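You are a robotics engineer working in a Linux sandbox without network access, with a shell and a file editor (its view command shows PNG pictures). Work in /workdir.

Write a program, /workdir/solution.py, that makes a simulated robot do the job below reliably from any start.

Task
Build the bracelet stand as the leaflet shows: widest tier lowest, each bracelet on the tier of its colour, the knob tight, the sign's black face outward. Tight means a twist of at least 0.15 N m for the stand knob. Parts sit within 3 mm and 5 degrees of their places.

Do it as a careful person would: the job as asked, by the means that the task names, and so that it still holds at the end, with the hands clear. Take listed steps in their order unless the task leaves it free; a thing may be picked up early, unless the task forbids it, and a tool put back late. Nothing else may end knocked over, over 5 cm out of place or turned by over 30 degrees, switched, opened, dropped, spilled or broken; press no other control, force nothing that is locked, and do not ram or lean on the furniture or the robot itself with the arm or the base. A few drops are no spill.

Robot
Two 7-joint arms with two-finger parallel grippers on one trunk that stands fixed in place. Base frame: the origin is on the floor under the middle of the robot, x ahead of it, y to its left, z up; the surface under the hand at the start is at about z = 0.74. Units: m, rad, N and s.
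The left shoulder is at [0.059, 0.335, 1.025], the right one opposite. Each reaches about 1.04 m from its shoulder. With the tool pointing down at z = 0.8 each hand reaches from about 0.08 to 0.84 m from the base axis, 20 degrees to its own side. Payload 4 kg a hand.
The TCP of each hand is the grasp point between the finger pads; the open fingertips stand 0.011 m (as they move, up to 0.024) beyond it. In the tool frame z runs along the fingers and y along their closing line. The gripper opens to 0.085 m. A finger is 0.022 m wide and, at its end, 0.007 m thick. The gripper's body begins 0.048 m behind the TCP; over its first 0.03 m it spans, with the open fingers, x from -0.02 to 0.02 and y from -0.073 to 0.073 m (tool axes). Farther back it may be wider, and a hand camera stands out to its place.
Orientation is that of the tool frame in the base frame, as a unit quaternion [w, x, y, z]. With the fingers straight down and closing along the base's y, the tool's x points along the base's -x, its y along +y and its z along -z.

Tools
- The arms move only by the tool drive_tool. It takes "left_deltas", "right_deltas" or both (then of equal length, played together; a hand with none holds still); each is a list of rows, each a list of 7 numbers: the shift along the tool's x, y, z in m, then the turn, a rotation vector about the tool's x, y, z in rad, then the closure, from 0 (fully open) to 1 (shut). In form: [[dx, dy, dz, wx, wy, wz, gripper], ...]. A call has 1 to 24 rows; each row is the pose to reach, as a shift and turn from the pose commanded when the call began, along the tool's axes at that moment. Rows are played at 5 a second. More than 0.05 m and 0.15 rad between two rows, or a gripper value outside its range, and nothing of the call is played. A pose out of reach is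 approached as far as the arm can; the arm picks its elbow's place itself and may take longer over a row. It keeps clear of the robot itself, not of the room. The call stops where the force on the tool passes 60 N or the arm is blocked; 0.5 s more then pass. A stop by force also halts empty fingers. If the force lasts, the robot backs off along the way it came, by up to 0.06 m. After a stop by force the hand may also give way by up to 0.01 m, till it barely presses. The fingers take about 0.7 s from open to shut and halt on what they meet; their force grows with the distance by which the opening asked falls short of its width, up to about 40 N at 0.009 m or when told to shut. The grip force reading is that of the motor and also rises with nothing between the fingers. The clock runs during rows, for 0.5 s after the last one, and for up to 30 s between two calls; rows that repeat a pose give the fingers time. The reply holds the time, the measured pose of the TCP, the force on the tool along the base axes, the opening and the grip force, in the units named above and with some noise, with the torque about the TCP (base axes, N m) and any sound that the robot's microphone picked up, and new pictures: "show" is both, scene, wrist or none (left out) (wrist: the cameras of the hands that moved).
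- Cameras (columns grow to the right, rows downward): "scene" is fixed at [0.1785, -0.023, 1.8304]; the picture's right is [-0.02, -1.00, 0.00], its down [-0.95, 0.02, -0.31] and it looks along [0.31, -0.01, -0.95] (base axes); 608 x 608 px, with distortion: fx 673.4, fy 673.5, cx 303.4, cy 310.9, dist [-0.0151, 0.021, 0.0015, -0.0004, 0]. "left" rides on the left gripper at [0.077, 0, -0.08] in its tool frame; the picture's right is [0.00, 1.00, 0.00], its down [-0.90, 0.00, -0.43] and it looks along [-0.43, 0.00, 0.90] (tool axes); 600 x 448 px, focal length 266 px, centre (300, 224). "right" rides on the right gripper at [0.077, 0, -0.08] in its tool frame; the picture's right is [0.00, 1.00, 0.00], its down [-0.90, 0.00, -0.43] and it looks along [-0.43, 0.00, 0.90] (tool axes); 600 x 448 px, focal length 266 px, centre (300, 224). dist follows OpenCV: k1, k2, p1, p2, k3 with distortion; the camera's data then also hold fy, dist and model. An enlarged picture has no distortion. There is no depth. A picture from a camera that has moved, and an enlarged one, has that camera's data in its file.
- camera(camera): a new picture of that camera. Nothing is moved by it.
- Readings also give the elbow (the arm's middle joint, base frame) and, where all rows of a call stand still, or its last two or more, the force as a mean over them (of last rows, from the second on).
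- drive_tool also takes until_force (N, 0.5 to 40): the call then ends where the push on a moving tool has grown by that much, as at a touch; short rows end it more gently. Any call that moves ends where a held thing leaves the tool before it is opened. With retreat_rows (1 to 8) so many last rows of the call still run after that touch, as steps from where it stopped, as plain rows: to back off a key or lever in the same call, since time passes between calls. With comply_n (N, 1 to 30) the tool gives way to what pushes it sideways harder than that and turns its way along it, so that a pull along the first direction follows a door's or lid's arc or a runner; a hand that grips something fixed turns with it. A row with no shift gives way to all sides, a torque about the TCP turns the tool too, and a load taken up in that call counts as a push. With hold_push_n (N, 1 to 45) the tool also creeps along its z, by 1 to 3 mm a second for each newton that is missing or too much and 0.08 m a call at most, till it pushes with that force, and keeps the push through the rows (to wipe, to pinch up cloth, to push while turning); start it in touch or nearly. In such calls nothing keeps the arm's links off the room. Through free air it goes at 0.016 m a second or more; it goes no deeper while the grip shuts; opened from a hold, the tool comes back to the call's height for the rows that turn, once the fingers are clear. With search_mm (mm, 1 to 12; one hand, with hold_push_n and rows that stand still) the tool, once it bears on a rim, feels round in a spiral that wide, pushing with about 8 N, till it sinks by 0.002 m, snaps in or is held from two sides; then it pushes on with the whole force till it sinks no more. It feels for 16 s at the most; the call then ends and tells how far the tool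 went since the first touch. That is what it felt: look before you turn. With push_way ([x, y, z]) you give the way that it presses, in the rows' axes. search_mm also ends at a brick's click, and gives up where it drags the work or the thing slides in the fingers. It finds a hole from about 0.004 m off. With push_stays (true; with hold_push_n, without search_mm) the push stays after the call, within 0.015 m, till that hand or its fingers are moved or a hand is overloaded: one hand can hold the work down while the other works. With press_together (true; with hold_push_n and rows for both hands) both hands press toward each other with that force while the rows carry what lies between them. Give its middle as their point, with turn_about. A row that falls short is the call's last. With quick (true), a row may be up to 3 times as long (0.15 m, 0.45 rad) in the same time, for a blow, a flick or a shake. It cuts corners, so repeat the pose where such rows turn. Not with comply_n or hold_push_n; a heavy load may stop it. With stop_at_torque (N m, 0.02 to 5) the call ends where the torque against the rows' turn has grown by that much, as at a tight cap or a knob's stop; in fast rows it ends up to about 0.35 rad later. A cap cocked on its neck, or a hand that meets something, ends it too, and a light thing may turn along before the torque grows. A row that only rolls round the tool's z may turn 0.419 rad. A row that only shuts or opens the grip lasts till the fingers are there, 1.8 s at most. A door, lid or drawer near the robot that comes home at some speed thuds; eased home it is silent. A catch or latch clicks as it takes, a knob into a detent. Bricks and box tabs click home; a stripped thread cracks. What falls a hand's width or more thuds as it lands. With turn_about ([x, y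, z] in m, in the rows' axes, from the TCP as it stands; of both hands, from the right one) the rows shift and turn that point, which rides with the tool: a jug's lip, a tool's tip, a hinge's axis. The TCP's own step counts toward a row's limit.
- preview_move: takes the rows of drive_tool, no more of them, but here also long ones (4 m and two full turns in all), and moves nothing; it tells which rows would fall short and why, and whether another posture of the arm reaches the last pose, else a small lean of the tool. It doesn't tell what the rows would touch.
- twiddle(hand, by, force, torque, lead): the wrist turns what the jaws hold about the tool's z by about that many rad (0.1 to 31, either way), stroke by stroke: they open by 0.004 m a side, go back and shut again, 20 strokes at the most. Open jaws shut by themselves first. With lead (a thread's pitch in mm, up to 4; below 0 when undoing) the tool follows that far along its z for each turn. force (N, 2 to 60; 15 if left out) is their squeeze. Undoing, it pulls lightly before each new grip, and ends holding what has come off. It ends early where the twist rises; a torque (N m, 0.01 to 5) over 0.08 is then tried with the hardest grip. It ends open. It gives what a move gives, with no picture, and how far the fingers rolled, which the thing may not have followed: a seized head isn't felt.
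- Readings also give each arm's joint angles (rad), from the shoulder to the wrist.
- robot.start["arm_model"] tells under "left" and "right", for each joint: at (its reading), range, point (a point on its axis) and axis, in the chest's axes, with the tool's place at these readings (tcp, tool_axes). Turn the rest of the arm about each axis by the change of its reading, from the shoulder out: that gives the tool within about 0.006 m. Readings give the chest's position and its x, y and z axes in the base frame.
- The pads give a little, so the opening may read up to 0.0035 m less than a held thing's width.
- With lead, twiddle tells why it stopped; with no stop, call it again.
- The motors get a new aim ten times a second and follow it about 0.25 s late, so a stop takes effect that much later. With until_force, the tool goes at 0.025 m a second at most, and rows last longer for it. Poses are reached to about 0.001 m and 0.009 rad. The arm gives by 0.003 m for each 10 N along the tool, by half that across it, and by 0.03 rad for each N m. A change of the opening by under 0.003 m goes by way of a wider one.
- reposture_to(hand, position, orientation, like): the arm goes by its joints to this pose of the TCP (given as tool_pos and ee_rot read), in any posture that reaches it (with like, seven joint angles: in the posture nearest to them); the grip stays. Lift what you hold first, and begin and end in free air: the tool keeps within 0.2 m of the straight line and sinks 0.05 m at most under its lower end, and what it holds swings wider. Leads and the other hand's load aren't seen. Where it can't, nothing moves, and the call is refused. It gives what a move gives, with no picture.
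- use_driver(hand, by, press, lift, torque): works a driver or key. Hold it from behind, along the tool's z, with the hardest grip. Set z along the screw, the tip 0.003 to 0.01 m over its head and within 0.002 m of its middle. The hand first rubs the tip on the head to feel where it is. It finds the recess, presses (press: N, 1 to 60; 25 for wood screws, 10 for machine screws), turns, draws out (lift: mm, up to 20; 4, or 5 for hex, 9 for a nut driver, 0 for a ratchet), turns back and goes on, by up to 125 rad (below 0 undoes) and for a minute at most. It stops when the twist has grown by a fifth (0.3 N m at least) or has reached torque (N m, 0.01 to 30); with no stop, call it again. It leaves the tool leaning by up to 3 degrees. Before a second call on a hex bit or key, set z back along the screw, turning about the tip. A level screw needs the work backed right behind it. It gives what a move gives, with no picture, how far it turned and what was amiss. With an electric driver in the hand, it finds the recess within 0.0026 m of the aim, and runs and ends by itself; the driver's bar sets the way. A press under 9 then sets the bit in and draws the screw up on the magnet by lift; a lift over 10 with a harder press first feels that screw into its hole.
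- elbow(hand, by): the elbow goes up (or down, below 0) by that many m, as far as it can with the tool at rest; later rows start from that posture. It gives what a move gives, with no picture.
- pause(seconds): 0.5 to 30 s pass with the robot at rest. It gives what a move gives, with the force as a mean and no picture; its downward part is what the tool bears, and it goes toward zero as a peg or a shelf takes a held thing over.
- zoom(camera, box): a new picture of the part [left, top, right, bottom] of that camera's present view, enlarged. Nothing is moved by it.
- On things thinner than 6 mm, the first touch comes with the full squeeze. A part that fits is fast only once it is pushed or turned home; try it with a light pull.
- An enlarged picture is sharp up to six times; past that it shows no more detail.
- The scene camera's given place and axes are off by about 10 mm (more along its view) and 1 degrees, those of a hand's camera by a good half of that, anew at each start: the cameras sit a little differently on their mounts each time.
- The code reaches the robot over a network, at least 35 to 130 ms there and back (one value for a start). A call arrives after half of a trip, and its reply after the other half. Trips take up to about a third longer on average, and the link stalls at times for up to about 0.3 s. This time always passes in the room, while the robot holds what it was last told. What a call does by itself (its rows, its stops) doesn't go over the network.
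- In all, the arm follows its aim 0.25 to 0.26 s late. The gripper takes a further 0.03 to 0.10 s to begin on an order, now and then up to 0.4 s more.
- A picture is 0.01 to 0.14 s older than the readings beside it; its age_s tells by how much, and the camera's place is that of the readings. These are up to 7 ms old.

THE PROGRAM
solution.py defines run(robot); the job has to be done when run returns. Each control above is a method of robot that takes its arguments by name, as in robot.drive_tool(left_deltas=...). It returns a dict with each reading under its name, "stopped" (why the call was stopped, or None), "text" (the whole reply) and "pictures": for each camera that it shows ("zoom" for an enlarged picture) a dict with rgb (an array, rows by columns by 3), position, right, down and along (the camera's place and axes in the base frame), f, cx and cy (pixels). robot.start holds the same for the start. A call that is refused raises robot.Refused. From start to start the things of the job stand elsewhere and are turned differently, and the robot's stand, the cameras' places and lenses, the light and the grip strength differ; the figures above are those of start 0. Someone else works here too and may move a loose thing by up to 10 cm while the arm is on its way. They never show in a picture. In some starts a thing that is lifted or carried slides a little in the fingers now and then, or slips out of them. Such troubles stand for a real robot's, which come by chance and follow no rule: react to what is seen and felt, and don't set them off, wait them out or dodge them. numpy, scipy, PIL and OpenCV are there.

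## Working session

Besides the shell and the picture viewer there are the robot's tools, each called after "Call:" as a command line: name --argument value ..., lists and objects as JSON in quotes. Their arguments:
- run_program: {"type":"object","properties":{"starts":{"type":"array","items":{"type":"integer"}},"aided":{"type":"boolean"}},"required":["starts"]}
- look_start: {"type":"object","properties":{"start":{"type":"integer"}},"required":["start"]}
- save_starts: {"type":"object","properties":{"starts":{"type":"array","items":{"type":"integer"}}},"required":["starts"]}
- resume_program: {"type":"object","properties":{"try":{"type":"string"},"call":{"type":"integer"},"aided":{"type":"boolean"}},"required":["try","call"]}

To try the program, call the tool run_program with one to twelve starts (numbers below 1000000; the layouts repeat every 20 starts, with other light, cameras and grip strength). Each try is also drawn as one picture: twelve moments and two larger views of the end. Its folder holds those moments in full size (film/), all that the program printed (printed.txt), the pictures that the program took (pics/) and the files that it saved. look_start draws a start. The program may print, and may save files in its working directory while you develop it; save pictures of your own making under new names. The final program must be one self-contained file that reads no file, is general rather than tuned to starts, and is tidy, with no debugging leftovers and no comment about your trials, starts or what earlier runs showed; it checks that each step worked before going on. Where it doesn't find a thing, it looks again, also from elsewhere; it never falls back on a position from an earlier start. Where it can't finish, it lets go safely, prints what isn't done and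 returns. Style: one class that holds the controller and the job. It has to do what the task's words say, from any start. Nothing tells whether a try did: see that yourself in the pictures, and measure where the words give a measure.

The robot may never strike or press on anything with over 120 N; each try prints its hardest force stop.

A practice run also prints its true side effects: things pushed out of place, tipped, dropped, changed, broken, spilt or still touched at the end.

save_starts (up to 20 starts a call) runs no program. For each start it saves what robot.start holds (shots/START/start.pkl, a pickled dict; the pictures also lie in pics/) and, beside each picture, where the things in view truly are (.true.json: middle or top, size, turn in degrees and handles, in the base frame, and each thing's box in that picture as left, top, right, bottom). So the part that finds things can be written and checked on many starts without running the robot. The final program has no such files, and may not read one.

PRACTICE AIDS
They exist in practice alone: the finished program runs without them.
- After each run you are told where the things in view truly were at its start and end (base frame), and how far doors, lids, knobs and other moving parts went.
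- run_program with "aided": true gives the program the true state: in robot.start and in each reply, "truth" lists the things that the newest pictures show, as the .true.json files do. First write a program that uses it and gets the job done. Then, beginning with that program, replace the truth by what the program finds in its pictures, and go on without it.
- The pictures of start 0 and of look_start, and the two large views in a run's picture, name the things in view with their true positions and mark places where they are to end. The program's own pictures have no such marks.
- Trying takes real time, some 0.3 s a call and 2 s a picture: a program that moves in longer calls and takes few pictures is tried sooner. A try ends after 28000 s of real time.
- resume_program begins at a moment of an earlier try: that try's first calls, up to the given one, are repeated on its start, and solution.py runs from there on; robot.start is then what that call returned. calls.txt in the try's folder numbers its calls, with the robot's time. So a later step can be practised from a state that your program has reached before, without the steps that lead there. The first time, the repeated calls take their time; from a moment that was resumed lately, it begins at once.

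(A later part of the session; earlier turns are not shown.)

```bash
cd /workdir && cat src/40_vision.py; cat src/90_dev.py | head -140
```

```text
# ---------------------------------------------------------------- pictures

def picture_frame(picture):
    """The camera's pose as the picture gives it."""
    axes = np.array([picture["right"], picture["down"], picture["along"]]).T
    return pose(picture["position"], Rotation.from_matrix(axes).as_matrix())


def make_view(picture, camera, covers=()):
    """covers: (solids, pose) of the things known to stand in this view."""
    return Record(rgb=np.asarray(picture["rgb"], np.float32) + 1, camera=camera, covers=list(covers), channels={},
                  focal=np.array([picture["f"], picture.get("fy", picture["f"])]),
                  centre=np.array([picture["cx"], picture["cy"]]) - 0.5, dist=picture.get("dist"))


def changed(record, **fields):
    return Record(**{**vars(record), **fields})


def project(view, points):
    """Pixel columns and rows; points behind the camera land far outside the picture."""
    local = (points - view.camera[:3, 3]) @ view.camera[:3, :3]
    flat = np.clip(local[..., :2] / np.maximum(local[..., 2:], 1e-4), -3, 3)
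    if view.dist is not None:
        k1, k2, p1, p2, k3 = view.dist
        x, y = flat[..., 0], flat[..., 1]
        r2 = np.minimum(x * x + y * y, 1)
        gain = 1 + r2 * (k1 + r2 * (k2 + r2 * k3))
        flat = np.stack([x * gain + 2 * p1 * x * y + p2 * (r2 + 2 * x * x),
                         y * gain + 2 * p2 * x * y + p1 * (r2 + 2 * y * y)], -1)
    return flat * view.focal + view.centre


def sample(image, pixels):
    return cv2.remap(image, np.float32(pixels), None, cv2.INTER_LINEAR, borderMode=cv2.BORDER_REPLICATE)


def in_picture(view, pixels, border=2):
    return ((pixels > border) & (pixels < np.array(view.rgb.shape[1::-1]) - 1 - border)).all(-1)


def pixels_per_metre(view, point):
    return view.focal[0] / max((point - view.camera[:3, 3]) @ view.camera[:3, 2], 0.03)


def table_colour(view, table_z):
    """The median of the greyish pixels on the work area, or of the whole picture if that is out of sight."""
    spots = np.mgrid[0.25:0.75:0.005, -0.42:0.4:0.005, table_z:table_z + 1].reshape(3, -1).T
    pixels = project(view, spots)
    column, row = pixels[in_picture(view, pixels)].astype(int).T
    colours = view.rgb[row, column]
    colours = colours[(colours.min(1) > 0.72 * colours.max(1)) & (colours.max(1) > 0.5 * np.median(view.rgb))]
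    return np.median(colours if len(colours) > 200 else view.rgb.reshape(-1, 3), 0)


def covered_pixels(view, covers):
    """Marks the pixels that show these things."""
    mask = np.zeros(view.rgb.shape[:2], np.uint8)
    for solids, frame in covers:
        for solid in solids:
            hollow = solid.radii and solid.radii[0] > 0
            size = max(solid.high - solid.low)
            pixels = project(view, place(frame, skin(solid, size / 14))).astype(np.int32)
            if hollow:
                for pixel in pixels.tolist():
                    cv2.circle(mask, pixel, int(size / 20 * pixels_per_metre(view, frame[:3, 3])), 1, -1)
            else:
                cv2.fillConvexPoly(mask, cv2.convexHull(pixels), 1)
    return mask


def texture(logs, scale):
    """Fine contrast in the direction that has least, so that lone edges don't count; scale is in pixels a millimetre."""
    fine = cv2.GaussianBlur(logs, (0, 0), max(0.3 * scale, 0.6))
    across, down = (cv2.Sobel(fine, -1, *order) * max(scale, 2) / 8 for order in ((1, 0), (0, 1)))
    a, b, c = (cv2.GaussianBlur(product, (0, 0), max(0.8 * scale, 1.1))
               for product in (across * across, across * down, down * down))
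    return np.sqrt(np.maximum((a + c) / 2 - np.hypot((a - c) / 2, b), 0))


# ---------------------------------------------------------------- finding a part

CELL = 2 * MM


def top_view(view, centre, reach, table_z, cell=CELL):
    """The picture laid on the level plane through centre: what its cells look like, and which are in sight."""
    steps = np.arange(-round(reach / cell), round(reach / cell) + 1) * cell
    points = centre + np.stack([*np.meshgrid(steps, steps, indexing="ij"), np.zeros((len(steps),) * 2)], -1)
    pixels = project(view, points)
    scale = pixels_per_metre(view, centre)
    rgb = view.rgb / np.float32(table_colour(view, table_z))
    rough = texture(np.log(rgb.mean(-1) + 0.08), scale * MM)
    colours, rough = (sample(cv2.GaussianBlur(image, (0, 0), 0.35 * cell * scale), pixels) for image in (rgb, rough))
    top = Record(view=view, cell=cell, points=points, pixels=pixels, seen=np.float32(in_picture(view, pixels)))
    hide(top, view.covers)
    top.maps = material_maps(colours, rough, top.seen > 0)
    return top


def hide(top, covers):
    top.seen *= sample(covered_pixels(top.view, covers), top.pixels) == 0


def clutter_of(top):
    """Points on whatever stands out from the table and isn't hidden."""
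    return top.points[cv2.erode(top.maps["clutter"] * top.seen, np.ones((3, 3))) > 0.5] + UP * 0.006


def material_maps(rgb, rough, seen):
    """For each material, how much each cell looks like it (0 to 1)."""
    hue, saturation, value = cv2.split(cv2.cvtColor(rgb, cv2.COLOR_RGB2HSV))
    grey = ramp(saturation, 0.2, 0.12)
    plain = np.where(seen & (saturation < 0.14) & (value > 0.45), value, 1.0)
    lit = value / (cv2.medianBlur(np.uint8(np.clip(plain, 0, 2) * 127), 111) / np.float32(127))
    lines = (np.ones((1, 21)), np.ones((21, 1)), np.eye(15), np.eye(15)[::-1])
    around = np.min([cv2.morphologyEx(value, cv2.MORPH_CLOSE, np.uint8(line)) for line in lines], 0)

    def tint(middle, width, least):
        off = 180 - np.abs(np.abs(hue - middle) - 180)
        return ramp(off, width + 6, width) * ramp(saturation, least - 0.08, least + 0.04)

    dark, dull = ramp(lit, 0.9, 0.76) * ramp(lit, 0.12, 0.2) * ramp(saturation, 0.62, 0.52), ramp(saturation, 0.3, 0.2)
    sheen = ramp(lit, 0.95, 0.83) * ramp(lit, 0.12, 0.2) * dull * tint(320, 40, 0.05)
    maps = {"purple": tint(258, 22, 0.25), "teal": tint(189, 14, 0.3), "yellow": tint(50, 9, 0.46),
            "pink": tint(326, 20, 0.22), "white": grey * ramp(lit, 1.04, 1.14), "brass": tint(43, 12, 0.48),
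            "wood": tint(38, 16, 0.15) * ramp(saturation, 0.56, 0.46) * ramp(lit, 0.55, 0.7),
            "walnut": np.maximum(dark * np.maximum(tint(15, 20, 0.1), 0.6 * dull), sheen),
            "black": ramp(lit, 0.6, 0.45),
            "paper": cv2.morphologyEx(grey * ramp(value, 1.12, 1.24), cv2.MORPH_CLOSE, np.ones((35, 35))),
            "clutter": np.maximum(ramp(saturation, 0.4, 0.5), ramp(value, 0.4, 0.3)),
            "slot": ramp(value / cv2.blur(value, (11, 11)), 0.9, 0.72),
            "hole": 3 * ramp(value / around, 0.85, 0.55),
            "table": grey * ramp(lit, 0.4, 0.6) * ramp(lit, 1.3, 1.1)}
    maps.update({f"{colour} cord": maps[colour] for colour in TIER_COLOURS})
    maps["white cord"] = grey * ramp(rough, 0.02, 0.06) * ramp(lit, 0.45, 0.6)
    return {name: np.float32(values) for name, values in maps.items()}


def cells_of(top, points):
    """The rows and columns at which points show in a top view."""
    eye, corner = top.view.camera[:3, 3], top.points[0, 0]
    slope = (points[..., :2] - eye[:2]) / np.maximum(eye[2] - points[..., 2:], 0.01)
    return (eye[:2] + slope * (eye[2] - corner[2]) - corner[:2]) / top.cell


def stencil(top, dots, frame):
    """The cells that each material of a part covers in a top view, and a band of cells round them."""
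    points = place(frame, dots.points)
    flat = cells_of(top, points) - (frame[:2, 3] - top.points[0, 0, :2]) / top.cell
    half = int(np.abs(flat).max()) + 6
    order = np.argsort(points[:, 2])
    row, column = (np.round(flat[order]).astype(int) + half).T
    image = np.full((2 * half + 1,) * 2, -1)
    image[row, column] = dots.labels[order]
    regions = {name: image == i for i, name in enumerate(dots.materials) if name and (image == i).sum() > 25}
    body = np.uint8(image >= 0)
    return regions, cv2.dilate(body, np.ones((9, 9))) > cv2.dilate(body, np.ones((3, 3)))


def match_shape(top, part, frames, reach, nearness=0.0):
    """The best match of a part slid by up to reach from any of these poses: (score from 0 to 1, pose)."""
    distance = np.linalg.norm(top.points[..., :2] - frames[0][:2, 3], axis=-1)
    rows, columns = np.nonzero(distance <= reach)
    best = (0.0, frames[0])
    if not len(rows):
        return best
    first, last = np.array([rows.min(), columns.min()]), np.array([rows.max(), columns.max()]) + 1
    window = np.s_[first[0]:last[0], first[1]:last[1]]

    def total(image, kernel):
        end = last + len(kernel) - 1
        padded = np.pad(image * top.seen, len(kernel) // 2)[first[0]:end[0], first[1]:end[1]]
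        return cv2.matchTemplate(padded, np.float32(kernel), cv2.TM_CCORR)

    for frame in frames:
        regions, around = stencil(top, part.dots, frame)
        main, *others = sorted(regions, key=lambda name: -regions[name].sum())
        body = regions[main] / regions[main].sum()
        in_sight = np.maximum(total(np.float32(1), body), 0.2 if part.kind == "leaflet" else 0.6)
        score = total(top.maps[main], body - around / around.sum()) / in_sight
        for name in others:
            score *= 0.3 + 0.7 * ramp(total(top.maps[name], regions[name] / regions[name].sum()), 0, 0.6)
        score *= (distance[window] <= reach) / (1 + nearness * distance[window])
        cell = np.unravel_index(np.argmax(score), score.shape)
        if score[cell] > best[0]:
            best = (float(score[cell]), pose(np.r_[top.points[window][cell][:2], frame[2, 3]], frame[:3, :3]))
    return best


def turned(frame, degrees):
    return [frame @ upright((0, 0, 0), angle * DEG) for angle in degrees]


def find(top, part, expected, reach, nearness=0.0):
    """Where a part stands within reach of the expected pose: (score, pose). A round one keeps its turn."""
    coarse = fine = (0,)
    if part.kind in ("base", "holder") and part.pose is None:
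        coarse, fine = range(0, 360, 30), range(-186, 180, 6)
    elif part.kind in ("base", "leaflet"):
        coarse, fine = range(-24, 25, 12), range(-9, 10, 3)
    rough = match_shape(top, part, turned(expected, coarse), reach, nearness)[1]
    if part.kind == "leaflet":            # it is so tall that its outline changes with its place
        rough = match_shape(top, part, turned(pose(rough[:3, 3], expected[:3, :3]), coarse), 0.1)[1]
    return match_shape(top, part, turned(rough, fine), 0.06 if len(fine) > 1 else 0.025)


# ---------------------------------------------------------------- measuring a part

def channels(view, point):
    """The channels in which edges are sought, for things as far away as point."""
    scale = round(pixels_per_metre(view, point) * MM * 2) / 2
    if scale not in view.channels:
        logs = np.log(view.rgb + 12)
        rough = ramp(texture(logs.mean(-1), scale), 0.02, 0.08)
        view.channels[scale] = np.dstack([cv2.GaussianBlur(logs, (0, 0), 0.7), np.float32(rough)])
    return view.channels[scale]


def visible(view, solids, points, frame, outline=False, grown=-0.45 * MM):
    """Which points of a part can be seen; outline points also need the part not to lie behind them."""
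    ray = place(inverse(frame), view.camera[:3, 3]) - points
    length = np.linalg.norm(ray, axis=1, keepdims=True)

    def along(steps):
        return points[:, None] + (ray / length)[:, None] * steps[..., None]

    steps = np.geomspace(0.7 * MM, 0.09, 45)[None]
    clear = ~inside(solids, along(steps), grown).any(1) & ~(outline & inside(solids, along(-steps), grown).any(1))
    far = place(frame, along(length * np.linspace(0.015, 0.9, 80)))
    for cover, cover_frame in view.covers:
        clear &= ~inside(cover, place(inverse(cover_frame), far), 1.5 * MM).any(1)
    return clear & in_picture(view, project(view, place(frame, points)), 4)


def match_edges(view, part, frame, reach):
    """Pairs the edge points that show with the strongest fitting edge within reach of each."""
    edges, scale = part.edges, pixels_per_metre(view, frame[:3, 3])
    shown = visible(view, part.solids, edges.points, frame, edges.outline)
    span = max(round(reach * scale), 2)
    offsets = np.arange(-span - 0.5, span + 0.6, 0.5)
    pixels = project(view, place(frame, edges.points))
    tangent = project(view, place(frame, edges.points + edges.tangents * 0.1 * MM)) - pixels
    facing = np.sign(dot(place(inverse(frame), view.camera[:3, 3]) - edges.points, edges.face))
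    normal = unit(tangent[:, ::-1] * [-1, 1]) * facing[:, None]
    spots = pixels[:, None] + normal[:, None] * offsets[None, :, None]
    image, stride = channels(view, frame[:3, 3]), max(scale * MM, 1) if part.kind == "bracelet" else 1
    step = sample(image, spots + stride * normal[:, None]) - sample(image, spots - stride * normal[:, None])
    contrast = np.where(edges.contrast.any(1)[:, None], np.einsum("nkc,nc->nk", step, edges.contrast),
                        np.linalg.norm(step[..., :3], axis=-1))
    inner = contrast[:, 1:-1]
    peaks = inner * (inner >= contrast[:, :-2]) * (inner >= contrast[:, 2:])
    best = np.argmax(np.minimum(peaks, 0.4) * (1 - 0.5 * np.abs(offsets[1:-1]) / span), 1)
    rows = np.arange(len(best))
    before, peak, after = (contrast[rows, best + k] for k in range(3))
    offset = offsets[best + 1] + 0.25 * np.clip((before - after) / np.minimum(before - 2 * peak + after, -1e-6), -2, 2)
    used = shown & (peaks[rows, best] > (0.2 if part.kind == "bracelet" else 0.04))
    return Record(points=edges.points[used], pixels=(pixels + normal * offset[:, None])[used], normal=normal[used],
                  weight=(edges.weight * ramp(peak, 0.02, 0.12))[used], possible=edges.weight[shown].sum(), scale=scale)


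def freedom(x, y, z, lean=0.0, yaw=0.0):
    """How far a part may be from where it is thought to be, from mm and degrees."""
    return np.array([x * MM, y * MM, z * MM, lean * DEG, lean * DEG, yaw * DEG])


def fit(views, part, start, free, reach, pivot=None):
    """The pose at which a part's edges best meet those in these views: (pose, share of edges met).

    free: how far it may be from start, along and about the axes of pivot (or its own).
    reach: how far the first search for edges goes.
    """
    tolerance = (1.8 if part.kind == "bracelet" else 0.35) * MM
    pivot = start if pivot is None else pivot
    local, free, step = inverse(pivot) @ start, np.maximum(free, 1e-6), np.zeros(6)

    def errors(trial):
        frame = nudged(pivot, trial) @ local
        return np.concatenate([dot(project(view, place(frame, match.points)) - match.pixels, match.normal) / match.scale
                               for view, match in zip(views, matches)])

    for span in np.geomspace(reach, 2 * tolerance, 4):
        matches = [match_edges(view, part, nudged(pivot, step) @ local, span) for view in views]
        weights, spread = np.concatenate([match.weight for match in matches]), max(span / 2, tolerance)
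        if len(weights) < 15:
            return start, 0.0
        for _ in range(6):
            off = errors(step)
            slope = np.array([errors(step + d) - off for d in np.eye(6) * 1e-6]).T * 1e6
            weight = weights / (1 + (off / spread) ** 2) ** 2 / (4 * spread) ** 2
            step -= np.linalg.solve((slope.T * weight) @ slope + np.diag(free ** -2.0),
                                    slope.T @ (weight * off) + step / free ** 2)
    met = np.abs(errors(step)) < tolerance + 0.5 / matches[0].scale
    possible = max(sum(match.possible for match in matches), 0.15 * part.edges.weight.sum())
    return nudged(pivot, step) @ local, weights[met].sum() / possible


def label_turn(view, tier, frame):
    """How far a tier is turned from frame, by the four labels on its rim; None if none shows."""
    radius, angles = tier.solids[0].radii[1] + 0.5 * MM, np.arange(0, 360, 0.25) * DEG
    outward = np.c_[np.cos(angles), np.sin(angles), 0 * angles]
    rim = outward * radius + UP * np.linspace(2, 7, 11)[:, None, None] * MM
    strip = sample(np.log(view.rgb.mean(-1)), project(view, place(frame, rim)))
    ray = place(inverse(frame), view.camera[:3, 3]) - rim[0]
    facing = ramp((ray * outward).sum(1) / np.linalg.norm(ray, axis=1), 0.1, 0.35)
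    facing *= visible(view, [], rim[0], frame)
    letter = int(5 * MM / radius / angles[1]) | 1
    ink = uniform_filter1d(grey_closing(strip, (1, letter), mode="wrap") - strip, 2, axis=0).max(0)
    ink = grey_closing(ink, letter, mode="wrap")
    strongest = (ink * facing).max()
    evidence = (facing * (ramp(ink / max(strongest, 1e-6), 0.2, 0.5) - 0.5)).reshape(4, -1).sum(0)
    scores = uniform_filter1d(evidence, int(LABEL_WIDTH / radius / angles[1]) | 1, mode="wrap")
    if strongest < 0.15 or scores.max() < 0.12:
        return None
    return wrapped(angles[np.argmax(scores)], np.pi / 2)


def knot_turn(view, bracelet, frame, most=np.pi):
    """How far a bracelet is turned from frame, by its knot; None if that doesn't show."""
    loop, knot = bracelet.solids
    angles = np.arange(0, 360, 2) * DEG
    radii, heights = np.mgrid[loop.high[0] + 3 * MM:knot.high[0]:2 * MM, 5 * MM:15 * MM:4 * MM].reshape(2, -1, 1)
    points = np.stack([radii * np.cos(angles), radii * np.sin(angles), heights + 0 * angles], -1)
    shown = visible(view, [loop], points.reshape(-1, 3), frame, True, 1.5 * MM).reshape(-1, len(angles))
    rough = sample(channels(view, frame[:3, 3]), project(view, place(frame, points)))[..., 3]
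    scores = gaussian_filter1d((rough * shown).sum(0) / np.maximum(shown.sum(0), 2), 3, mode="wrap")
    scores *= np.abs(wrapped(angles)) <= most
    return wrapped(angles[np.argmax(scores)]) if scores.max() > 0.3 else None


def adjust_camera(sightings, spots, loose, spread):
    """The correction of a camera's pose, and the spots, that best explain where its pictures show them.

    sightings: (view, index of a spot, its pixel). loose: how far the spots may be off along the table
    and how far the table's height. spread: how far the camera may be off (m, rad). Also gives each error in pixels.
    """
    def unpack(values):
        return values[:6], spots + np.c_[values[7:].reshape(-1, 2), np.full(len(spots), values[6])]

    def errors(values):
        step, moved = unpack(values)
        return np.array([project(changed(view, camera=nudged(view.camera, step)), moved[index]) - pixel
                         for view, index, pixel in sightings])

    sizes = np.r_[np.repeat(spread, 3), loose[1], np.full(2 * len(spots), loose[0])]
    values = least_squares(lambda trial: np.r_[errors(trial).ravel() / 0.25, trial / sizes], 0 * sizes,
                           x_scale=sizes, loss="soft_l1").x
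    return (*unpack(values), np.linalg.norm(errors(values), axis=1))




# ================================================================ development hooks
import pickle, time, functools, os, traceback
DEV = Record(truth={}, calls=0, log=[], fits=[], builder=None, depth=0, pic=0)
TN = lambda p: {'base': 'stand base', 'knob': 'stand knob', 'sign': 'size sign', 'sign holder': 'size sign', 'leaflet': 'bracelet stand leaflet'}.get(p.name, p.name.replace(' bracelet', ' sample bracelet'))
def truepose(p):
    t = DEV.truth.get(TN(p))
    if t is None: return None
    y = np.radians(t['yaw']); c = np.array([*t['centre'][:2], t['foot_top_z'][0]])
    if p.kind in ('base', 'sign', 'holder', 'leaflet'): y += np.pi / 2
    T = upright(c, y)
    off = {'base': (0.019, 0, 0), 'bracelet': (-0.0022, 0, 0.002), 'leaflet': (-0.0965, 0, 0), 'holder': (0, 0, -0.004)}.get(p.kind, (0, 0, 0))
    return T @ pose(off)
def r1(v, k=1): return '[' + ' '.join('%.*f' % (k, x) for x in np.ravel(v)) + ']'
def err(p, frame):
    T = truepose(p)
    if T is None or frame is None: return ''
    return 'err%s yaw%+.1f tilt %.0f/%s' % (r1((frame - T)[:3, 3] * 1e3), np.degrees(wrapped(yaw_of(frame) - yaw_of(T), 2 * np.pi / p.repeats)), np.degrees(lean_of(frame)), DEV.truth[TN(p)]['tilt'])
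def say(*a):
    with open('dev.txt', 'a') as f: print('%4d %6.1f' % (DEV.calls, DEV.builder.readings.get('clock', 0)), *a, file=f)
def take_truth(r):
    t = r.get('truth') or []
    for x in (t if isinstance(t, list) else t.get('things', [])): DEV.truth[x['name']] = x
_call = StandBuilder.call
def call(self, control, **a):
    t0 = time.time()
    try: r = _call(self, control, **a)
    except RuntimeError as e: say('REFUSED', e); raise
    DEV.calls += 1; take_truth(r)
    if r.get('pictures'): DEV.pic = DEV.calls
    DEV.log.append(dict(n=DEV.calls, control=control, args=a, real=time.time() - t0, reply={k: v for k, v in r.items() if k != 'pictures'}))
    more = extra(r)
    if control not in ('camera', 'zoom') and more and not ('changed by as much' in more and '|' not in more): say('  ', control, 'says:', more[:300])
    return r
StandBuilder.call = call
_make_view = make_view
def make_view(*a, **k):
    v = _make_view(*a, **k); v.n = DEV.pic; return v
_fit = fit
def fit(views, part, start, free, reach, pivot=None):
    found, share = _fit(views, part, start, free, reach, pivot); view = views[0]
    say('   fit', part.name, 'pic', view.n, 'share %.2f' % share, 'moved', r1((found - start)[:3, 3] * 1e3), err(part, found))
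    DEV.fits.append(dict(n=view.n, part=part.name, view={k: v for k, v in vars(view).items() if k not in ('rgb', 'channels')}, start=start, free=free, reach=reach, pivot=pivot, found=found, share=share, truth=truepose(part), t=DEV.truth.get(TN(part))))
    return found, share
_adjust = adjust_camera
def adjust_camera(sightings, spots, loose, spread):
    step, moved, errors = _adjust(sightings, spots, loose, spread)
    say('   adjust', r1(step[:3] * 1e3, 2), r1(np.degrees(step[3:]), 2), 'z %.4f' % moved[0, 2], 'px', r1(errors, 2))
    return step, moved, errors
def traced(name, after=None):
    inner = getattr(StandBuilder, name)
    def outer(self, *a, **k):
        try: r = inner(self, *a, **k)
        except RuntimeError as e:
            if not getattr(e, 'said', 0): say('!!', name, e); e.said = 1
            raise
        if after: say(name, after(self, r, *a))
        return r
    setattr(StandBuilder, name, outer)
def state(s, h): return '%s %s w%.1f F%s' % (h, r1(s.tool(h)[:3, 3] * 1e3), s.width(h) * 1e3, r1(s.readings[h + '_force']))
def surveyed(s, r, *a):
    bad = [(t.name, None if t.pose is None else int(apart(t.pose, truepose(t)) * 1e3)) for t in s.things if t.pose is None or (truepose(t) is not None and t.kind != 'leaflet' and apart(t.pose, truepose(t)) > 0.006)]
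    return 'off: %s clutter %d' % (bad, len(s.clutter))
traced('scan', surveyed)
traced('plan', lambda s, r, p, hands: '%s: %s yaw %.0f lean %.0f seat %.0f' % (p.name, r[0], np.degrees(tool_yaw(p.pose @ r[1])), 180 - np.degrees(lean_of(r[1])), np.degrees(yaw_of(r[2]))))
traced('plan_turning', lambda s, r, p, hands: '%s: %s yaw %.0f lean %.0f width %.0f -> rest %d' % (p.name, r[0], np.degrees(tool_yaw(p.pose @ r[1])), 180 - np.degrees(lean_of(p.pose @ r[1])), width_of(p, r[1]) * 1e3, r[2]))
def examined(s, r, p, v):
    t = DEV.truth.get(TN(p))
    return '%s lost %s at %s lean %.0f' % (p.name, p.lost, r1(place(p.pose, p.middle) * 1e3, 0), np.degrees(lean_of(p.pose))) + (' TRUE err %s tilt %s' % (r1((place(p.pose, p.middle) - t['centre']) * 1e3), t['tilt']) if t else '')
traced('examine', examined)
traced('trace', lambda s, r, p, v: '%s at %s' % (p.name, r1(r * 1e3, 0)))
traced('put_down', lambda s, r, h, p: '%s at %s lean %.0f tool lean %.0f' % (p.name, r1(place(p.pose, p.middle) * 1e3, 0), np.degrees(lean_of(p.pose)), 180 - np.degrees(lean_of(s.tool(h)))))
_where = whereabouts
def whereabouts(*a):
    r = _where(*a); say('   whereabouts %.2f %s' % (r[0], r1(r[1] * 1e3, 0))); return r
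traced('align', lambda s, r, h, p: ' '.join('%.0f' % np.degrees(wrapped(yaw_of(truepose(t)) - yaw_of(truepose(s.base)), np.pi / 2)) for t in s.tiers[:s.tiers.index(p) + 1]) if DEV.truth else '')
traced('measure', lambda s, r, h, p, g: p.name + ' ' + err(p, p.pose))
traced('settle', lambda s, r, h, g, tol, pt=(0, 0, 0): 'left %s %.2f deg' % (r1(place(s.tool(h) - g, pt) * 1e3), np.degrees(np.linalg.norm(difference(s.tool(h), g)[3:]))))
traced('touch_down', lambda s, r, h, g, d, pt: 'sank %.1f off %s' % (r * 1e3, r1(place(s.tool(h) - g, pt)[:2] * 1e3)))
traced('slot_in', lambda s, r, h, g, d: '%s off %s' % (r, r1((s.tool(h) - g)[:3, 3] * 1e3)))
traced('creep', lambda s, r, h, *a: '%s %s' % (r, state(s, h)))
traced('grip', lambda s, r, h, o: state(s, h) + ' gf %.0f' % s.readings[h + '_gripper_force'])
traced('measure_held', lambda s, r, h, v: 'local %s lean %.1f' % (r1(s.held.local[:3, 3] * 1e3), np.degrees(lean_of(s.held.part.pose))))
for name in ('set_down', 'work_in'): traced(name, lambda s, r, h, p, g: '%s off %s' % (r, r1((s.tool(h) - g)[:3, 3] * 1e3)))
traced('start_thread', lambda s, r, h, g: '%s off %s' % (r, r1((s.tool(h) - g)[:3, 3] * 1e3)))
def inspected(s, r, h, p, seat, g):
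    T, B = truepose(p), truepose(s.base); o = difference(s.base.pose @ seat, p.pose)
    seen = '== %s %s %.2f seen %s %s' % (p.name, r < 0.7, r, r1(o[:3] * 1e3), r1(np.degrees(o[3:])))
    if T is None or B is None: return seen
    d = inverse(B @ seat) @ T
    return '%s TRUE off seat %s yaw %.0f tilt %s; base %s' % (seen, r1(d[:3, 3] * 1e3), np.degrees(wrapped(yaw_of(d), 2 * np.pi / p.repeats)), DEV.truth[TN(p)]['tilt'], r1(B[:2, 3] * 1e3, 0))
traced('inspect', inspected)
for name in ('play', 'insert', 'tighten', 'measure_stand', 'move', 'pick', 'calibrate', 'mount_part', 'travel', 'stage', 'handle', 'fetch'): traced(name)
_mount = StandBuilder.mount_part
def mount_part(self, part):
    if part.mounted: return
    pickle.dump(dict(calls=DEV.calls, vars={k: v for k, v in vars(self).items() if k != 'robot'}, start=self.robot.start), open('state_%d.pkl' % DEV.calls, 'wb')) if DEV_STATES else None
    say('==== begin', part.name, 'cpu %.0f real %.0f' % (time.process_time(), time.time() - DEV.t0))
    return _mount(self, part)
StandBuilder.mount_part = mount_part
class Proxy:
    def __init__(s, robot, start): s._r, s.start = robot, start
    def __getattr__(s, k): return getattr(s._r, k)
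def restore(robot, path):
    S = pickle.load(open(path, 'rb')); b = StandBuilder(Proxy(robot, S['start'])); V = S['vars']
    for k in ('commanded', 'opening', 'mount', 'table_z', 'doubt', 'clutter', 'readings'): setattr(b, k, V[k])
    old = {t.name: t for t in V['things']}
    for t in b.things:
        if t.name in old: t.pose, t.mounted = old[t.name].pose, old[t.name].mounted
    for t in b.steps:
        if t.mounted: b.base.dots = masked(b.base.dots, place(t.seat, t.dots.points))
    DEV.calls = S['calls']; b.prepare = lambda: None
    return b
def truth_now(b, *parts):
    b.call('camera', camera='scene')
    say('   truth', *['%s %s yaw %s tilt %s;' % (p.name, DEV.truth[TN(p)]['centre'], DEV.truth[TN(p)]['yaw'], DEV.truth[TN(p)]['tilt']) for p in parts])
def extra(r): return ' | '.join(l for l in r['text'].split('\n') if not l.startswith(('left_', 'right_', 'chest', 'clock', 'left joints', 'right joints')))
def run(robot):
    global ATTEMPTS
    DEV.t0 = time.time(); b = DEV.builder = restore(robot, DEV_RESUME) if DEV_RESUME else StandBuilder(robot); take_truth(robot.start)
    ATTEMPTS = DEV_ATTEMPTS or ATTEMPTS
    try: experiment(b)
    except Exception: traceback.print_exc()
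    finally:
        say('end cpu %.0f real %.0f' % (time.process_time(), time.time() - DEV.t0))
        pickle.dump(dict(log=DEV.log, fits=DEV.fits), open('log.pkl', 'wb'))
def experiment(b): b.build()
DEV_ATTEMPTS, DEV_STATES, DEV_RESUME = 7, True, None
```

```bash
cd /workdir && ls runs | tail -12; for s in 208 318 356; do echo "=== $s"; grep -E '####|!!|trace|whereabouts|examine|put_down' runs/030_start$s/dev.txt | cut -c1-190 | head -70; done
```

```text
029_start327
029_start354
029_start356
030_start200
030_start201
030_start202
030_start203
030_start205
030_start207
030_start208
030_start318
030_start356
=== 208
  78  226.7 #### fell sign at [0.543, 0.048, 0.766] tilt 0 yaw -91.0 [0.74, 0.792]
  80  227.9    whereabouts 0.31 [548 50 740]
  80  227.9 trace sign at [548 50 740]
  96  269.2 examine sign lost False at [543 48 766] lean 0 TRUE err [-0.0 0.2 -0.3] tilt 0
 101  307.2 #### recovered sign setbacks 1 tilt 0 [0.74, 0.792] err[0.6 0.2 -0.3] yaw+0.2 tilt 0/0
 122  361.9 #### fell knob at [0.579, -0.099, 0.753] tilt 84 yaw 65.0 [0.734, 0.773]
 124  363.1    whereabouts 0.63 [578 -96 740]
 124  363.1 trace knob at [578 -96 740]
 140  408.1 examine knob lost True at [578 -99 753] lean 86 TRUE err [-0.6 0.4 0.3] tilt 84
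 153  461.8 put_down knob at [312 310 751] lean 0 tool lean 55
 157  476.6    whereabouts 0.70 [312 314 740]
 157  476.6 trace knob at [312 314 740]
 172  511.5 examine knob lost False at [312 310 750] lean 0 TRUE err [-0.2 0.3 0.2] tilt 0
 176  528.1 #### recovered knob setbacks 1 tilt 0 [0.74, 0.761] err[-0.1 0.3 -0.3] yaw-7.0 tilt 0/0
 196  569.3 #### fell white bracelet at [0.411, -0.234, 0.754] tilt 11 yaw 51.0 [0.735, 0.774]
 198  570.5    whereabouts 0.24 [412 -224 740]
 198  570.5 trace white bracelet at [412 -224 740]
 213  607.6 examine white bracelet lost True at [410 -235 754] lean 12 TRUE err [-0.8 -1.3 -0.1] tilt 11
 224  645.4 put_down white bracelet at [610 -311 749] lean 0 tool lean 12
 228  658.7    whereabouts 0.26 [604 -306 740]
 228  658.7 trace white bracelet at [604 -306 740]
 243  697.9 examine white bracelet lost False at [610 -310 749] lean 0 TRUE err [-2.2 -0.2 0.4] tilt 0
 247  716.5 #### recovered white bracelet setbacks 1 tilt 0 [0.738, 0.76] err[-0.1 -0.2 -0.3] yaw+0.0 tilt 0/0
 267  768.7 #### fell pink tier at [0.525, -0.329, 0.772] tilt 15 yaw 81.0 [0.738, 0.807]
 269  769.9    whereabouts 0.70 [524 -334 740]
 269  769.9 trace pink tier at [524 -334 740]
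 284  809.5 examine pink tier lost True at [525 -329 772] lean 15 TRUE err [-0.3 -0.1 0.0] tilt 15
 295  859.6 put_down pink tier at [301 -399 761] lean 0 tool lean 24
 299  864.6    whereabouts 0.63 [298 -400 740]
 299  864.6 trace pink tier at [298 -400 740]
 315  898.2 examine pink tier lost False at [301 -399 761] lean 0 TRUE err [-0.1 -0.4 -0.1] tilt 0
 321  931.6 #### recovered pink tier setbacks 1 tilt 0 [0.74, 0.783] err[-0.1 -0.7 -0.3] yaw-0.7 tilt 0/0
 342  983.0 #### fell sign at [0.542, 0.262, 0.748] tilt 85 yaw -98.0 [0.74, 0.756]
 344  984.2    whereabouts 0.49 [538 260 740]
 344  984.2 trace sign at [538 260 740]
 361 1025.2 examine sign lost True at [542 262 748] lean 85 TRUE err [0.0 0.0 -0.5] tilt 85
 373 1083.9 put_down sign at [435 310 742] lean 90 tool lean 19
 377 1097.2    whereabouts 0.46 [464 310 740]
 377 1097.2 trace sign at [464 310 740]
 392 1138.3 examine sign lost True at [461 310 742] lean 89 TRUE err [-0.3 0.2 -0.2] tilt 90
 407 1203.9 put_down sign at [459 310 766] lean 0 tool lean 39
 411 1214.4    whereabouts 0.33 [464 316 740]
 411 1214.4 trace sign at [464 316 740]
 428 1253.3 examine sign lost False at [459 310 766] lean 0 TRUE err [0.2 -0.4 -0.3] tilt 0
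 434 1293.8 #### recovered sign setbacks 1 tilt 0 [0.74, 0.792] err[0.3 -0.1 -0.4] yaw+0.3 tilt 0/0
 457 1346.7 #### fell knob at [0.32, 0.187, 0.75] tilt 180 yaw -11.0 [0.74, 0.761]
 459 1348.0    whereabouts 0.76 [320 188 740]
 459 1348.0 trace knob at [320 188 740]
 474 1384.2 examine knob lost True at [320 187 751] lean 180 TRUE err [0.4 -0.2 0.5] tilt 180
 486 1427.3 put_down knob at [305 299 761] lean 90 tool lean 56
 490 1442.7    whereabouts 0.71 [290 312 740]
 490 1442.7 trace knob at [290 312 740]
 505 1474.8 examine knob lost True at [290 309 753] lean 83 TRUE err [0.1 0.5 0.1] tilt 84
 517 1515.1 put_down knob at [300 300 750] lean 0 tool lean 33
 521 1526.3    whereabouts 0.70 [300 304 740]
 521 1526.3 trace knob at [300 304 740]
 536 1561.0 examine knob lost False at [300 300 750] lean 0 TRUE err [-0.3 0.1 0.2] tilt 0
 542 1586.5 #### recovered knob setbacks 1 tilt 0 [0.74, 0.761] err[-0.0 0.5 -0.3] yaw+6.0 tilt 0/0
=== 318
 109  306.4 #### fell sign at [0.521, 0.008, 0.75] tilt 74 yaw -86.0 [0.74, 0.76]
 119  324.3    whereabouts 0.35 [516 8 740]
 119  324.3    whereabouts 0.88 [162 -68 740]
 119  324.3 trace sign at [162 -68 740]
 134  360.7 !! examine it can't be made out
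 144  409.1    whereabouts 0.33 [516 10 740]
 144  409.1    whereabouts 0.39 [516 -6 740]
 144  409.1 trace sign at [516 -6 740]
 161  463.6 examine sign lost True at [520 8 750] lean 73 TRUE err [-0.6 0.1 -0.1] tilt 74
 174  518.5 put_down sign at [320 109 768] lean 0 tool lean 43
 186  545.5    whereabouts 0.36 [322 114 740]
 186  545.5    whereabouts 0.36 [146 -88 900]
 186  545.5 trace sign at [322 114 740]
 202  591.6 examine sign lost False at [322 112 766] lean 0 TRUE err [-0.2 0.2 -0.1] tilt 0
 207  629.6 #### recovered sign setbacks 2 tilt 0 [0.74, 0.792] err[-0.2 0.1 -0.2] yaw+0.2 tilt 0/0
 236  701.9 #### fell knob at [0.622, 0.009, 0.75] tilt 180 yaw 180.0 [0.74, 0.761]
 246  720.5    whereabouts 0.81 [622 14 740]
 246  720.5    whereabouts 0.83 [622 8 740]
 246  720.5 trace knob at [622 8 740]
 264  775.6 examine knob lost True at [622 9 750] lean 179 TRUE err [-0.0 0.2 0.5] tilt 180
 277  826.1 put_down knob at [605 141 756] lean 90 tool lean 42
 289  855.6    whereabouts 0.80 [610 142 740]
 289  855.6    whereabouts 0.33 [214 -58 740]
 289  855.6 trace knob at [610 142 740]
 307  901.6 examine knob lost True at [610 139 754] lean 83 TRUE err [0.1 -0.3 0.5] tilt 84
 320  949.8 put_down knob at [610 150 751] lean 0 tool lean 33
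 332  982.0    whereabouts 0.78 [610 156 740]
 332  982.0    whereabouts 0.21 [280 -78 740]
 332  982.0 trace knob at [610 156 740]
 349 1027.2 examine knob lost False at [609 151 750] lean 0 TRUE err [-0.6 -0.3 0.4] tilt 0
 354 1059.3 #### recovered knob setbacks 1 tilt 0 [0.74, 0.761] err[-0.1 -0.4 -0.1] yaw+7.0 tilt 0/0
 382 1126.1 #### fell white bracelet at [0.417, -0.448, 0.76] tilt 21 yaw 18.0 [0.731, 0.789]
 392 1144.2    whereabouts 0.08 [264 -68 740]
 392 1144.2    whereabouts 0.35 [420 -446 740]
 392 1144.2 trace white bracelet at [420 -446 740]
 408 1180.5 examine white bracelet lost True at [415 -448 758] lean 20 TRUE err [-2.0 -0.4 -1.8] tilt 21
 419 1212.8 put_down white bracelet at [610 -360 749] lean 0 tool lean 12
 431 1240.5    whereabouts 0.02 [598 -142 740]
 431 1240.5    whereabouts 0.30 [610 -358 740]
 431 1240.5 trace white bracelet at [610 -358 740]
 446 1285.2 examine white bracelet lost False at [610 -360 750] lean 0 TRUE err [-0.7 2.3 0.7] tilt 0
 450 1300.2 #### recovered white bracelet setbacks 1 tilt 0 [0.738, 0.76] err[0.4 0.4 -0.1] yaw+2.0 tilt 0/0
 479 1374.6 #### fell purple tier at [0.348, 0.062, 0.774] tilt 14 yaw 24.0 [0.736, 0.811]
 489 1392.5    whereabouts 0.68 [344 54 740]
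 489 1392.5    whereabouts 0.05 [342 18 740]
 489 1392.5 trace purple tier at [344 54 740]
 505 1432.5 examine purple tier lost True at [348 61 773] lean 14 TRUE err [-0.3 -0.5 -0.7] tilt 14
 517 1475.4 put_down purple tier at [310 240 761] lean 0 tool lean 12
 529 1501.6    whereabouts 0.56 [310 240 740]
 529 1501.6    whereabouts 0.00 [310 240 740]
 529 1501.6 trace purple tier at [310 240 740]
 544 1542.2 examine purple tier lost False at [310 240 761] lean 0 TRUE err [-0.2 0.0 0.1] tilt 0
 548 1568.0 #### recovered purple tier setbacks 1 tilt 0 [0.74, 0.783] err[0.0 0.0 -0.1] yaw-0.8 tilt 0/0
 565 1611.8 !! measure it can't be measured where it was seen
 565 1611.8 !! exp it can't be measured where it was seen
 594 1678.5 #### fell knob at [0.5, -0.023, 0.75] tilt 0 yaw -117.0 [0.74, 0.761]
 604 1697.3    whereabouts 0.81 [498 -16 740]
 604 1697.3    whereabouts 0.74 [498 -20 740]
 604 1697.3 trace knob at [498 -16 740]
 621 1739.0 examine knob lost False at [499 -23 750] lean 0 TRUE err [-0.8 0.0 0.4] tilt 0
 626 1762.6 #### recovered knob setbacks 1 tilt 0 [0.74, 0.761] err[-0.3 0.1 -0.1] yaw-3.0 tilt 0/0
=== 356
 108  297.9 #### fell sign at [0.603, 0.185, 0.75] tilt 73 yaw -18.0 [0.74, 0.76]
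 118  316.2    whereabouts 0.68 [604 184 740]
 118  316.2    whereabouts 0.47 [172 -76 740]
 118  316.2 trace sign at [604 184 740]
 135  359.6 examine sign lost True at [603 185 750] lean 72 TRUE err [0.4 0.0 -0.5] tilt 73
 148  418.6 put_down sign at [560 239 766] lean 0 tool lean 32
 160  445.9    whereabouts 0.18 [564 244 740]
 160  445.9    whereabouts 0.35 [176 -78 740]
 160  445.9 trace sign at [176 -78 740]
 176  489.9 !! examine it can't be made out
 186  536.9    whereabouts 0.17 [564 242 740]
 186  536.9    whereabouts 0.52 [172 2 740]
 186  536.9 trace sign at [172 2 740]
 202  577.8 !! examine it can't be made out
 212  625.1    whereabouts 0.18 [566 244 740]
 212  625.1    whereabouts 0.23 [176 -158 740]
 212  625.1 trace sign at [176 -158 740]
 228  666.3 !! examine it can't be made out
 238  714.3    whereabouts 0.18 [566 240 740]
 238  714.3    whereabouts 0.37 [184 -68 740]
 238  714.3 trace sign at [184 -68 740]
 254  766.6 !! examine it can't be made out
 254  766.6 !! exp gave up on the sign
 280  853.1 #### fell knob at [0.297, -0.052, 0.753] tilt 84 yaw 9.0 [0.734, 0.773]
 290  871.0    whereabouts 0.80 [300 -48 740]
 290  871.0    whereabouts 0.75 [298 -52 740]
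 290  871.0 trace knob at [300 -48 740]
 308  912.7 examine knob lost True at [297 -52 753] lean 83 TRUE err [0.4 -0.3 0.5] tilt 84
 320  950.5 put_down knob at [350 -400 751] lean 0 tool lean 53
 332  974.5    whereabouts 0.22 [428 -68 749]
 332  974.5    whereabouts 0.63 [352 -400 740]
 332  974.5 trace knob at [352 -400 740]
 347 1019.4 examine knob lost False at [350 -400 751] lean 0 TRUE err [-0.7 -0.1 0.7] tilt 0
 351 1040.8 #### recovered knob setbacks 1 tilt 0 [0.74, 0.761] err[-0.1 -0.4 0.1] yaw+6.1 tilt 0/0
 381 1119.4 #### fell yellow bracelet at [0.486, -0.202, 0.758] tilt 18 yaw 82.0 [0.731, 0.786]
 391 1137.2    whereabouts 0.00 [482 -204 740]
 391 1137.2    whereabouts 0.19 [484 -202 740]
 391 1137.2 trace yellow bracelet at [484 -202 740]
 407 1177.8 examine yellow bracelet lost True at [485 -205 759] lean 19 TRUE err [-1.2 -2.7 0.8] tilt 18
 418 1218.4 put_down yellow bracelet at [530 -310 750] lean 0 tool lean 12
 430 1247.4    whereabouts 0.00 [530 -310 740]
 430 1247.4    whereabouts 0.15 [540 -310 740]
 446 1288.1    whereabouts 0.27 [544 -316 740]
 446 1288.1    whereabouts 0.27 [524 -316 740]
 446 1288.1    whereabouts 0.28 [528 -302 740]
 446 1288.1 trace yellow bracelet at [528 -302 740]
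 462 1320.1 examine yellow bracelet lost False at [530 -309 750] lean 0 TRUE err [-2.7 0.6 0.9] tilt 0
 466 1337.6 #### recovered yellow bracelet setbacks 1 tilt 0 [0.738, 0.76] err[-0.4 0.5 0.2] yaw-0.0 tilt 0/0
 494 1402.2 #### fell white tier at [0.632, 0.234, 0.761] tilt 126 yaw -83.0 [0.695, 0.827]
 504 1420.9    whereabouts 0.69 [620 242 740]
 504 1420.9    whereabouts 0.06 [618 -30 740]
 504 1420.9 trace white tier at [620 242 740]
 520 1462.6 !! examine it can't be made out
 530 1496.6    whereabouts 0.59 [538 238 740]
 530 1496.6    whereabouts 0.08 [622 -42 740]
 530 1496.6 trace white tier at [538 238 740]
 546 1540.7 !! examine it can't be made out
 556 1575.3    whereabouts 0.24 [618 242 740]
 556 1575.3    whereabouts 0.04 [616 -28 740]
 556 1575.3 trace white tier at [618 242 740]
 572 1617.3 !! examine it can't be made out
 592 1677.1    whereabouts 0.69 [616 240 740]
 592 1677.1    whereabouts 0.21 [368 -176 740]
 592 1677.1 trace white tier at [616 240 740]
 608 1717.8 !! examine it can't be made out
 608 1717.8 !! exp gave up on the white tier
 634 1786.9 #### fell knob at [0.359, -0.274, 0.753] tilt 84 yaw 36.0 [0.734, 0.773]
 644 1805.2    whereabouts 0.25 [424 -72 749]
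 644 1805.2    whereabouts 0.54 [362 -272 740]
 644 1805.2 trace knob at [362 -272 740]
```

```bash
cd /workdir && cat exp/drops2.py; cat tools/dev.py; cat tools/build.sh; cat tools/ed.py
```

```text
def drop(b,hand,part,rng):
    b.lower(hand,-0.025,20); here=part.pose[:3,3].copy()
    others=[t for t in b.things if t.pose is not None and t is not part and t.kind not in('leaflet',) and t.pose[0,3]<0.66 and apart(t.pose,part.pose)<0.3]
    goal=b.commanded[hand]
    if part.kind in('knob','sign') or not others:
        spot=here+(b.base.pose[:3,3]-here)*rng.uniform(0,0.5); spot[2]=b.table_z+rng.uniform(0.07,0.16)
        if part.kind=='knob': goal=goal@pose(rotation=turn((0,rng.uniform(0.25,0.6)*rng.choice([-1,1]),0)))
    else:
        o=others[rng.integers(len(others))]; a=rng.uniform(0,6.28)
        spot=o.pose[:3,3]+np.array([np.cos(a),np.sin(a),0])*(rng.uniform(0.04,0.08)+0.03*(o is b.base)); spot[2]=b.table_z+rng.uniform(0.08,0.14)
    b.travel(hand,shifted(goal,spot-here))
    b.held=None; b.opening[hand]=min(b.width(hand)+0.012,FULL_OPENING); part.lost=True
    b.play(hand,[shifted(b.commanded[hand],rng.normal(0,0.005,3)*i) for i in (1,2,3)])
def experiment(b):
    b.prepare(); b.survey(); rng=np.random.default_rng(int(abs(b.base.pose[0,3]*1e4+b.base.pose[1,3]*1e3)))
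    k=rng.permutation(5); real=b.handle
    def handle(part):
        hand,grasp,seat=b.plan(part,HANDS); b.measure(hand,part,part.pose@grasp)
        t=DEV.truth[TN(part)]; say('#### recovered',part.name,'setbacks',part.setbacks,'tilt',t['tilt'],t['foot_top_z'],err(part,part.pose))
    b.handle=handle
    for part in (b.sign,b.knob,b.bracelets[k[1]],b.tiers[k[0]],b.sign,b.knob):
        if part.lost or part.pose is None: continue
        try:
            b.stand_back(); part.setbacks=0; b.stage(part); say('==== drop',part.name)
            hand,grasp,seat=b.fetch(part,b.plan); drop(b,hand,part,rng); part.setbacks=1; b.failures[hand]=1
            b.park(hand); b.call('camera',camera='scene'); t=DEV.truth[TN(part)]
            say('#### fell',part.name,'at',t['centre'],'tilt',t['tilt'],'yaw',t['yaw'],t['foot_top_z'])
            if t['centre'][2]>0.7: b.retried(part.name,b.mount_part,part)
        except RuntimeError as e: say('!! exp',e)
    b.stand_back()
DEV_ATTEMPTS,DEV_STATES=4,False
import pickle,json,time,glob
exec(''.join(open(f).read() for f in sorted(glob.glob('/workdir/src/[1-7]*.py'))))
TN=lambda p:{'base':'stand base','knob':'stand knob','sign':'size sign','sign holder':'size sign','leaflet':'bracelet stand leaflet'}.get(p.name,p.name.replace(' bracelet',' sample bracelet'))
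def truepose(p,t):
    y=np.radians(t['yaw']); c=np.array([*t['centre'][:2],t['foot_top_z'][0]])
    if p.kind in('base','sign','holder','leaflet'): y+=np.pi/2
    T=upright(c,y)
    if p.kind=='base': T=T@pose((0.019,0,0))
    if p.kind=='bracelet': T=T@pose((-0.0022,0,0.002))
    if p.kind=='leaflet': T=T@pose((-0.0965,0,0))
    if p.kind=='holder': T=T@pose((0,0,-0.004))
    return T
def overlay(view,items,scale=1,white=200):
    im=np.clip(view.rgb*(white if view.rgb.max()<10 else 1),0,255).astype(np.uint8)
    im=cv2.resize(im,None,fx=scale,fy=scale,interpolation=cv2.INTER_CUBIC)
    for part,frame,col in items:
        v=visible(view,part.solids,part.edges.points,frame,part.edges.outline)
        for p in project(view,place(frame,part.edges.points[v])):
            cv2.circle(im,tuple(int(x) for x in np.round((p+0.5)*scale-0.5)),0 if scale<2 else 1,col,-1)
    return im
def save(name,im): cv2.imwrite(name,im[...,::-1])
def sheet(name,ims,cols):
    h=max(i.shape[0] for i in ims); w=max(i.shape[1] for i in ims); rows=-(-len(ims)//cols)
    S=np.zeros((rows*h,cols*w,3),np.uint8)
    for k,i in enumerate(ims): S[k//cols*h:k//cols*h+i.shape[0],k%cols*w:k%cols*w+i.shape[1]]=i
    save(name,S)
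def label(im,s): cv2.putText(im,s,(3,14),0,0.5,(255,0,0),1); return im
PARTS={p.name:p for p in [make_base(),make_disc(),make_knob(),make_sign(),make_holder()]+[make_tier(i) for i in range(5)]+[make_bracelet(i) for i in range(5)]}
import os
def load(run):
    d=sorted(glob.glob(f'/workdir/runs/{run}*'),key=len)[0]; D=pickle.load(open(d+'/log.pkl','rb'))
    files=sorted((f for f in glob.glob(d+'/pics/*.png') if not os.path.basename(f).startswith('000')),key=lambda f:int(os.path.basename(f).split('_')[0]))
    ns=[e['n'] for e in D['log'] if e['control'] in('camera','zoom')]
    D['files']=dict(zip(ns[::-1],files[::-1]))
    for f in D['fits']: f['file']=D['files'].get(f['n'])
    return D
def view_of(f): return Record(rgb=cv2.imread(f['file'])[...,::-1].astype(np.float32)+1,channels={},**f['view'])
def r1(v,k=1): return '['+' '.join('%.*f'%(k,x) for x in np.ravel(v))+']'
def crop(view,items,point,rad,size=400):
    c=project(view,point); r=rad*pixels_per_metre(view,point); k=size/(2*r)
    M=np.array([[k,0,size/2-k*c[0]],[0,k,size/2-k*c[1]]]); im=cv2.warpAffine(np.clip(view.rgb,0,255).astype(np.uint8),M,(size,size),flags=cv2.INTER_CUBIC)
    for part,frame,col in items:
        v=visible(view,part.solids,part.edges.points,frame,part.edges.outline)
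        for p in project(view,place(frame,part.edges.points[v]))*k+M[:,2]: cv2.circle(im,tuple(int(round(x)) for x in p),1,col,-1)
    return im
def scatter(x,y,c=None,name='',size=380):
    im=np.full((size,size,3),255,np.uint8); x,y=np.array(x,float),np.array(y,float)
    X=30+(x-x.min())/(np.ptp(x)+1e-9)*(size-40); Y=size-25-(y-y.min())/(np.ptp(y)+1e-9)*(size-50)
    C=cv2.applyColorMap(np.uint8((c-c.min())/(np.ptp(c)+1e-9)*255)[:,None],cv2.COLORMAP_JET)[:,0,::-1] if c is not None else np.zeros((len(x),3))
    for a,b,k in zip(X,Y,C): cv2.circle(im,(int(a),int(b)),2,tuple(int(v) for v in k),-1)
    cv2.putText(im,'%s x %.2f..%.2f y %.2f..%.2f'%(name,x.min(),x.max(),y.min(),y.max()),(3,14),0,0.4,(0,0,0),1); return im
#!/bin/bash
# build.sh [dev]
cd /workdir
python3 - "$1" "$2" <<'P'
import sys,glob
files=sorted(glob.glob('src/[1-7]*.py'))
text='\n\n\n'.join(open(f).read().strip('\n') for f in files)+'\n'
if sys.argv[1]=='dev': text+=open('src/90_dev.py').read()
if sys.argv[2]: text+=open(sys.argv[2]).read()
compile(text,'solution.py','exec'); open('solution.py','w').write(text); print(len(text.split('\n')),'lines')
P
def sub(f,a,b):
    f='/workdir/src/'+{'G':'10_geometry','S':'20_shapes','T':'30_parts','V':'40_vision','F':'45_fallen','P':'50_plan','J':'60_job','D':'90_dev'}[f]+'.py'
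    s=open(f).read(); assert s.count(a)==1,(f,a,s.count(a)); open(f,'w').write(s.replace(a,b))
```

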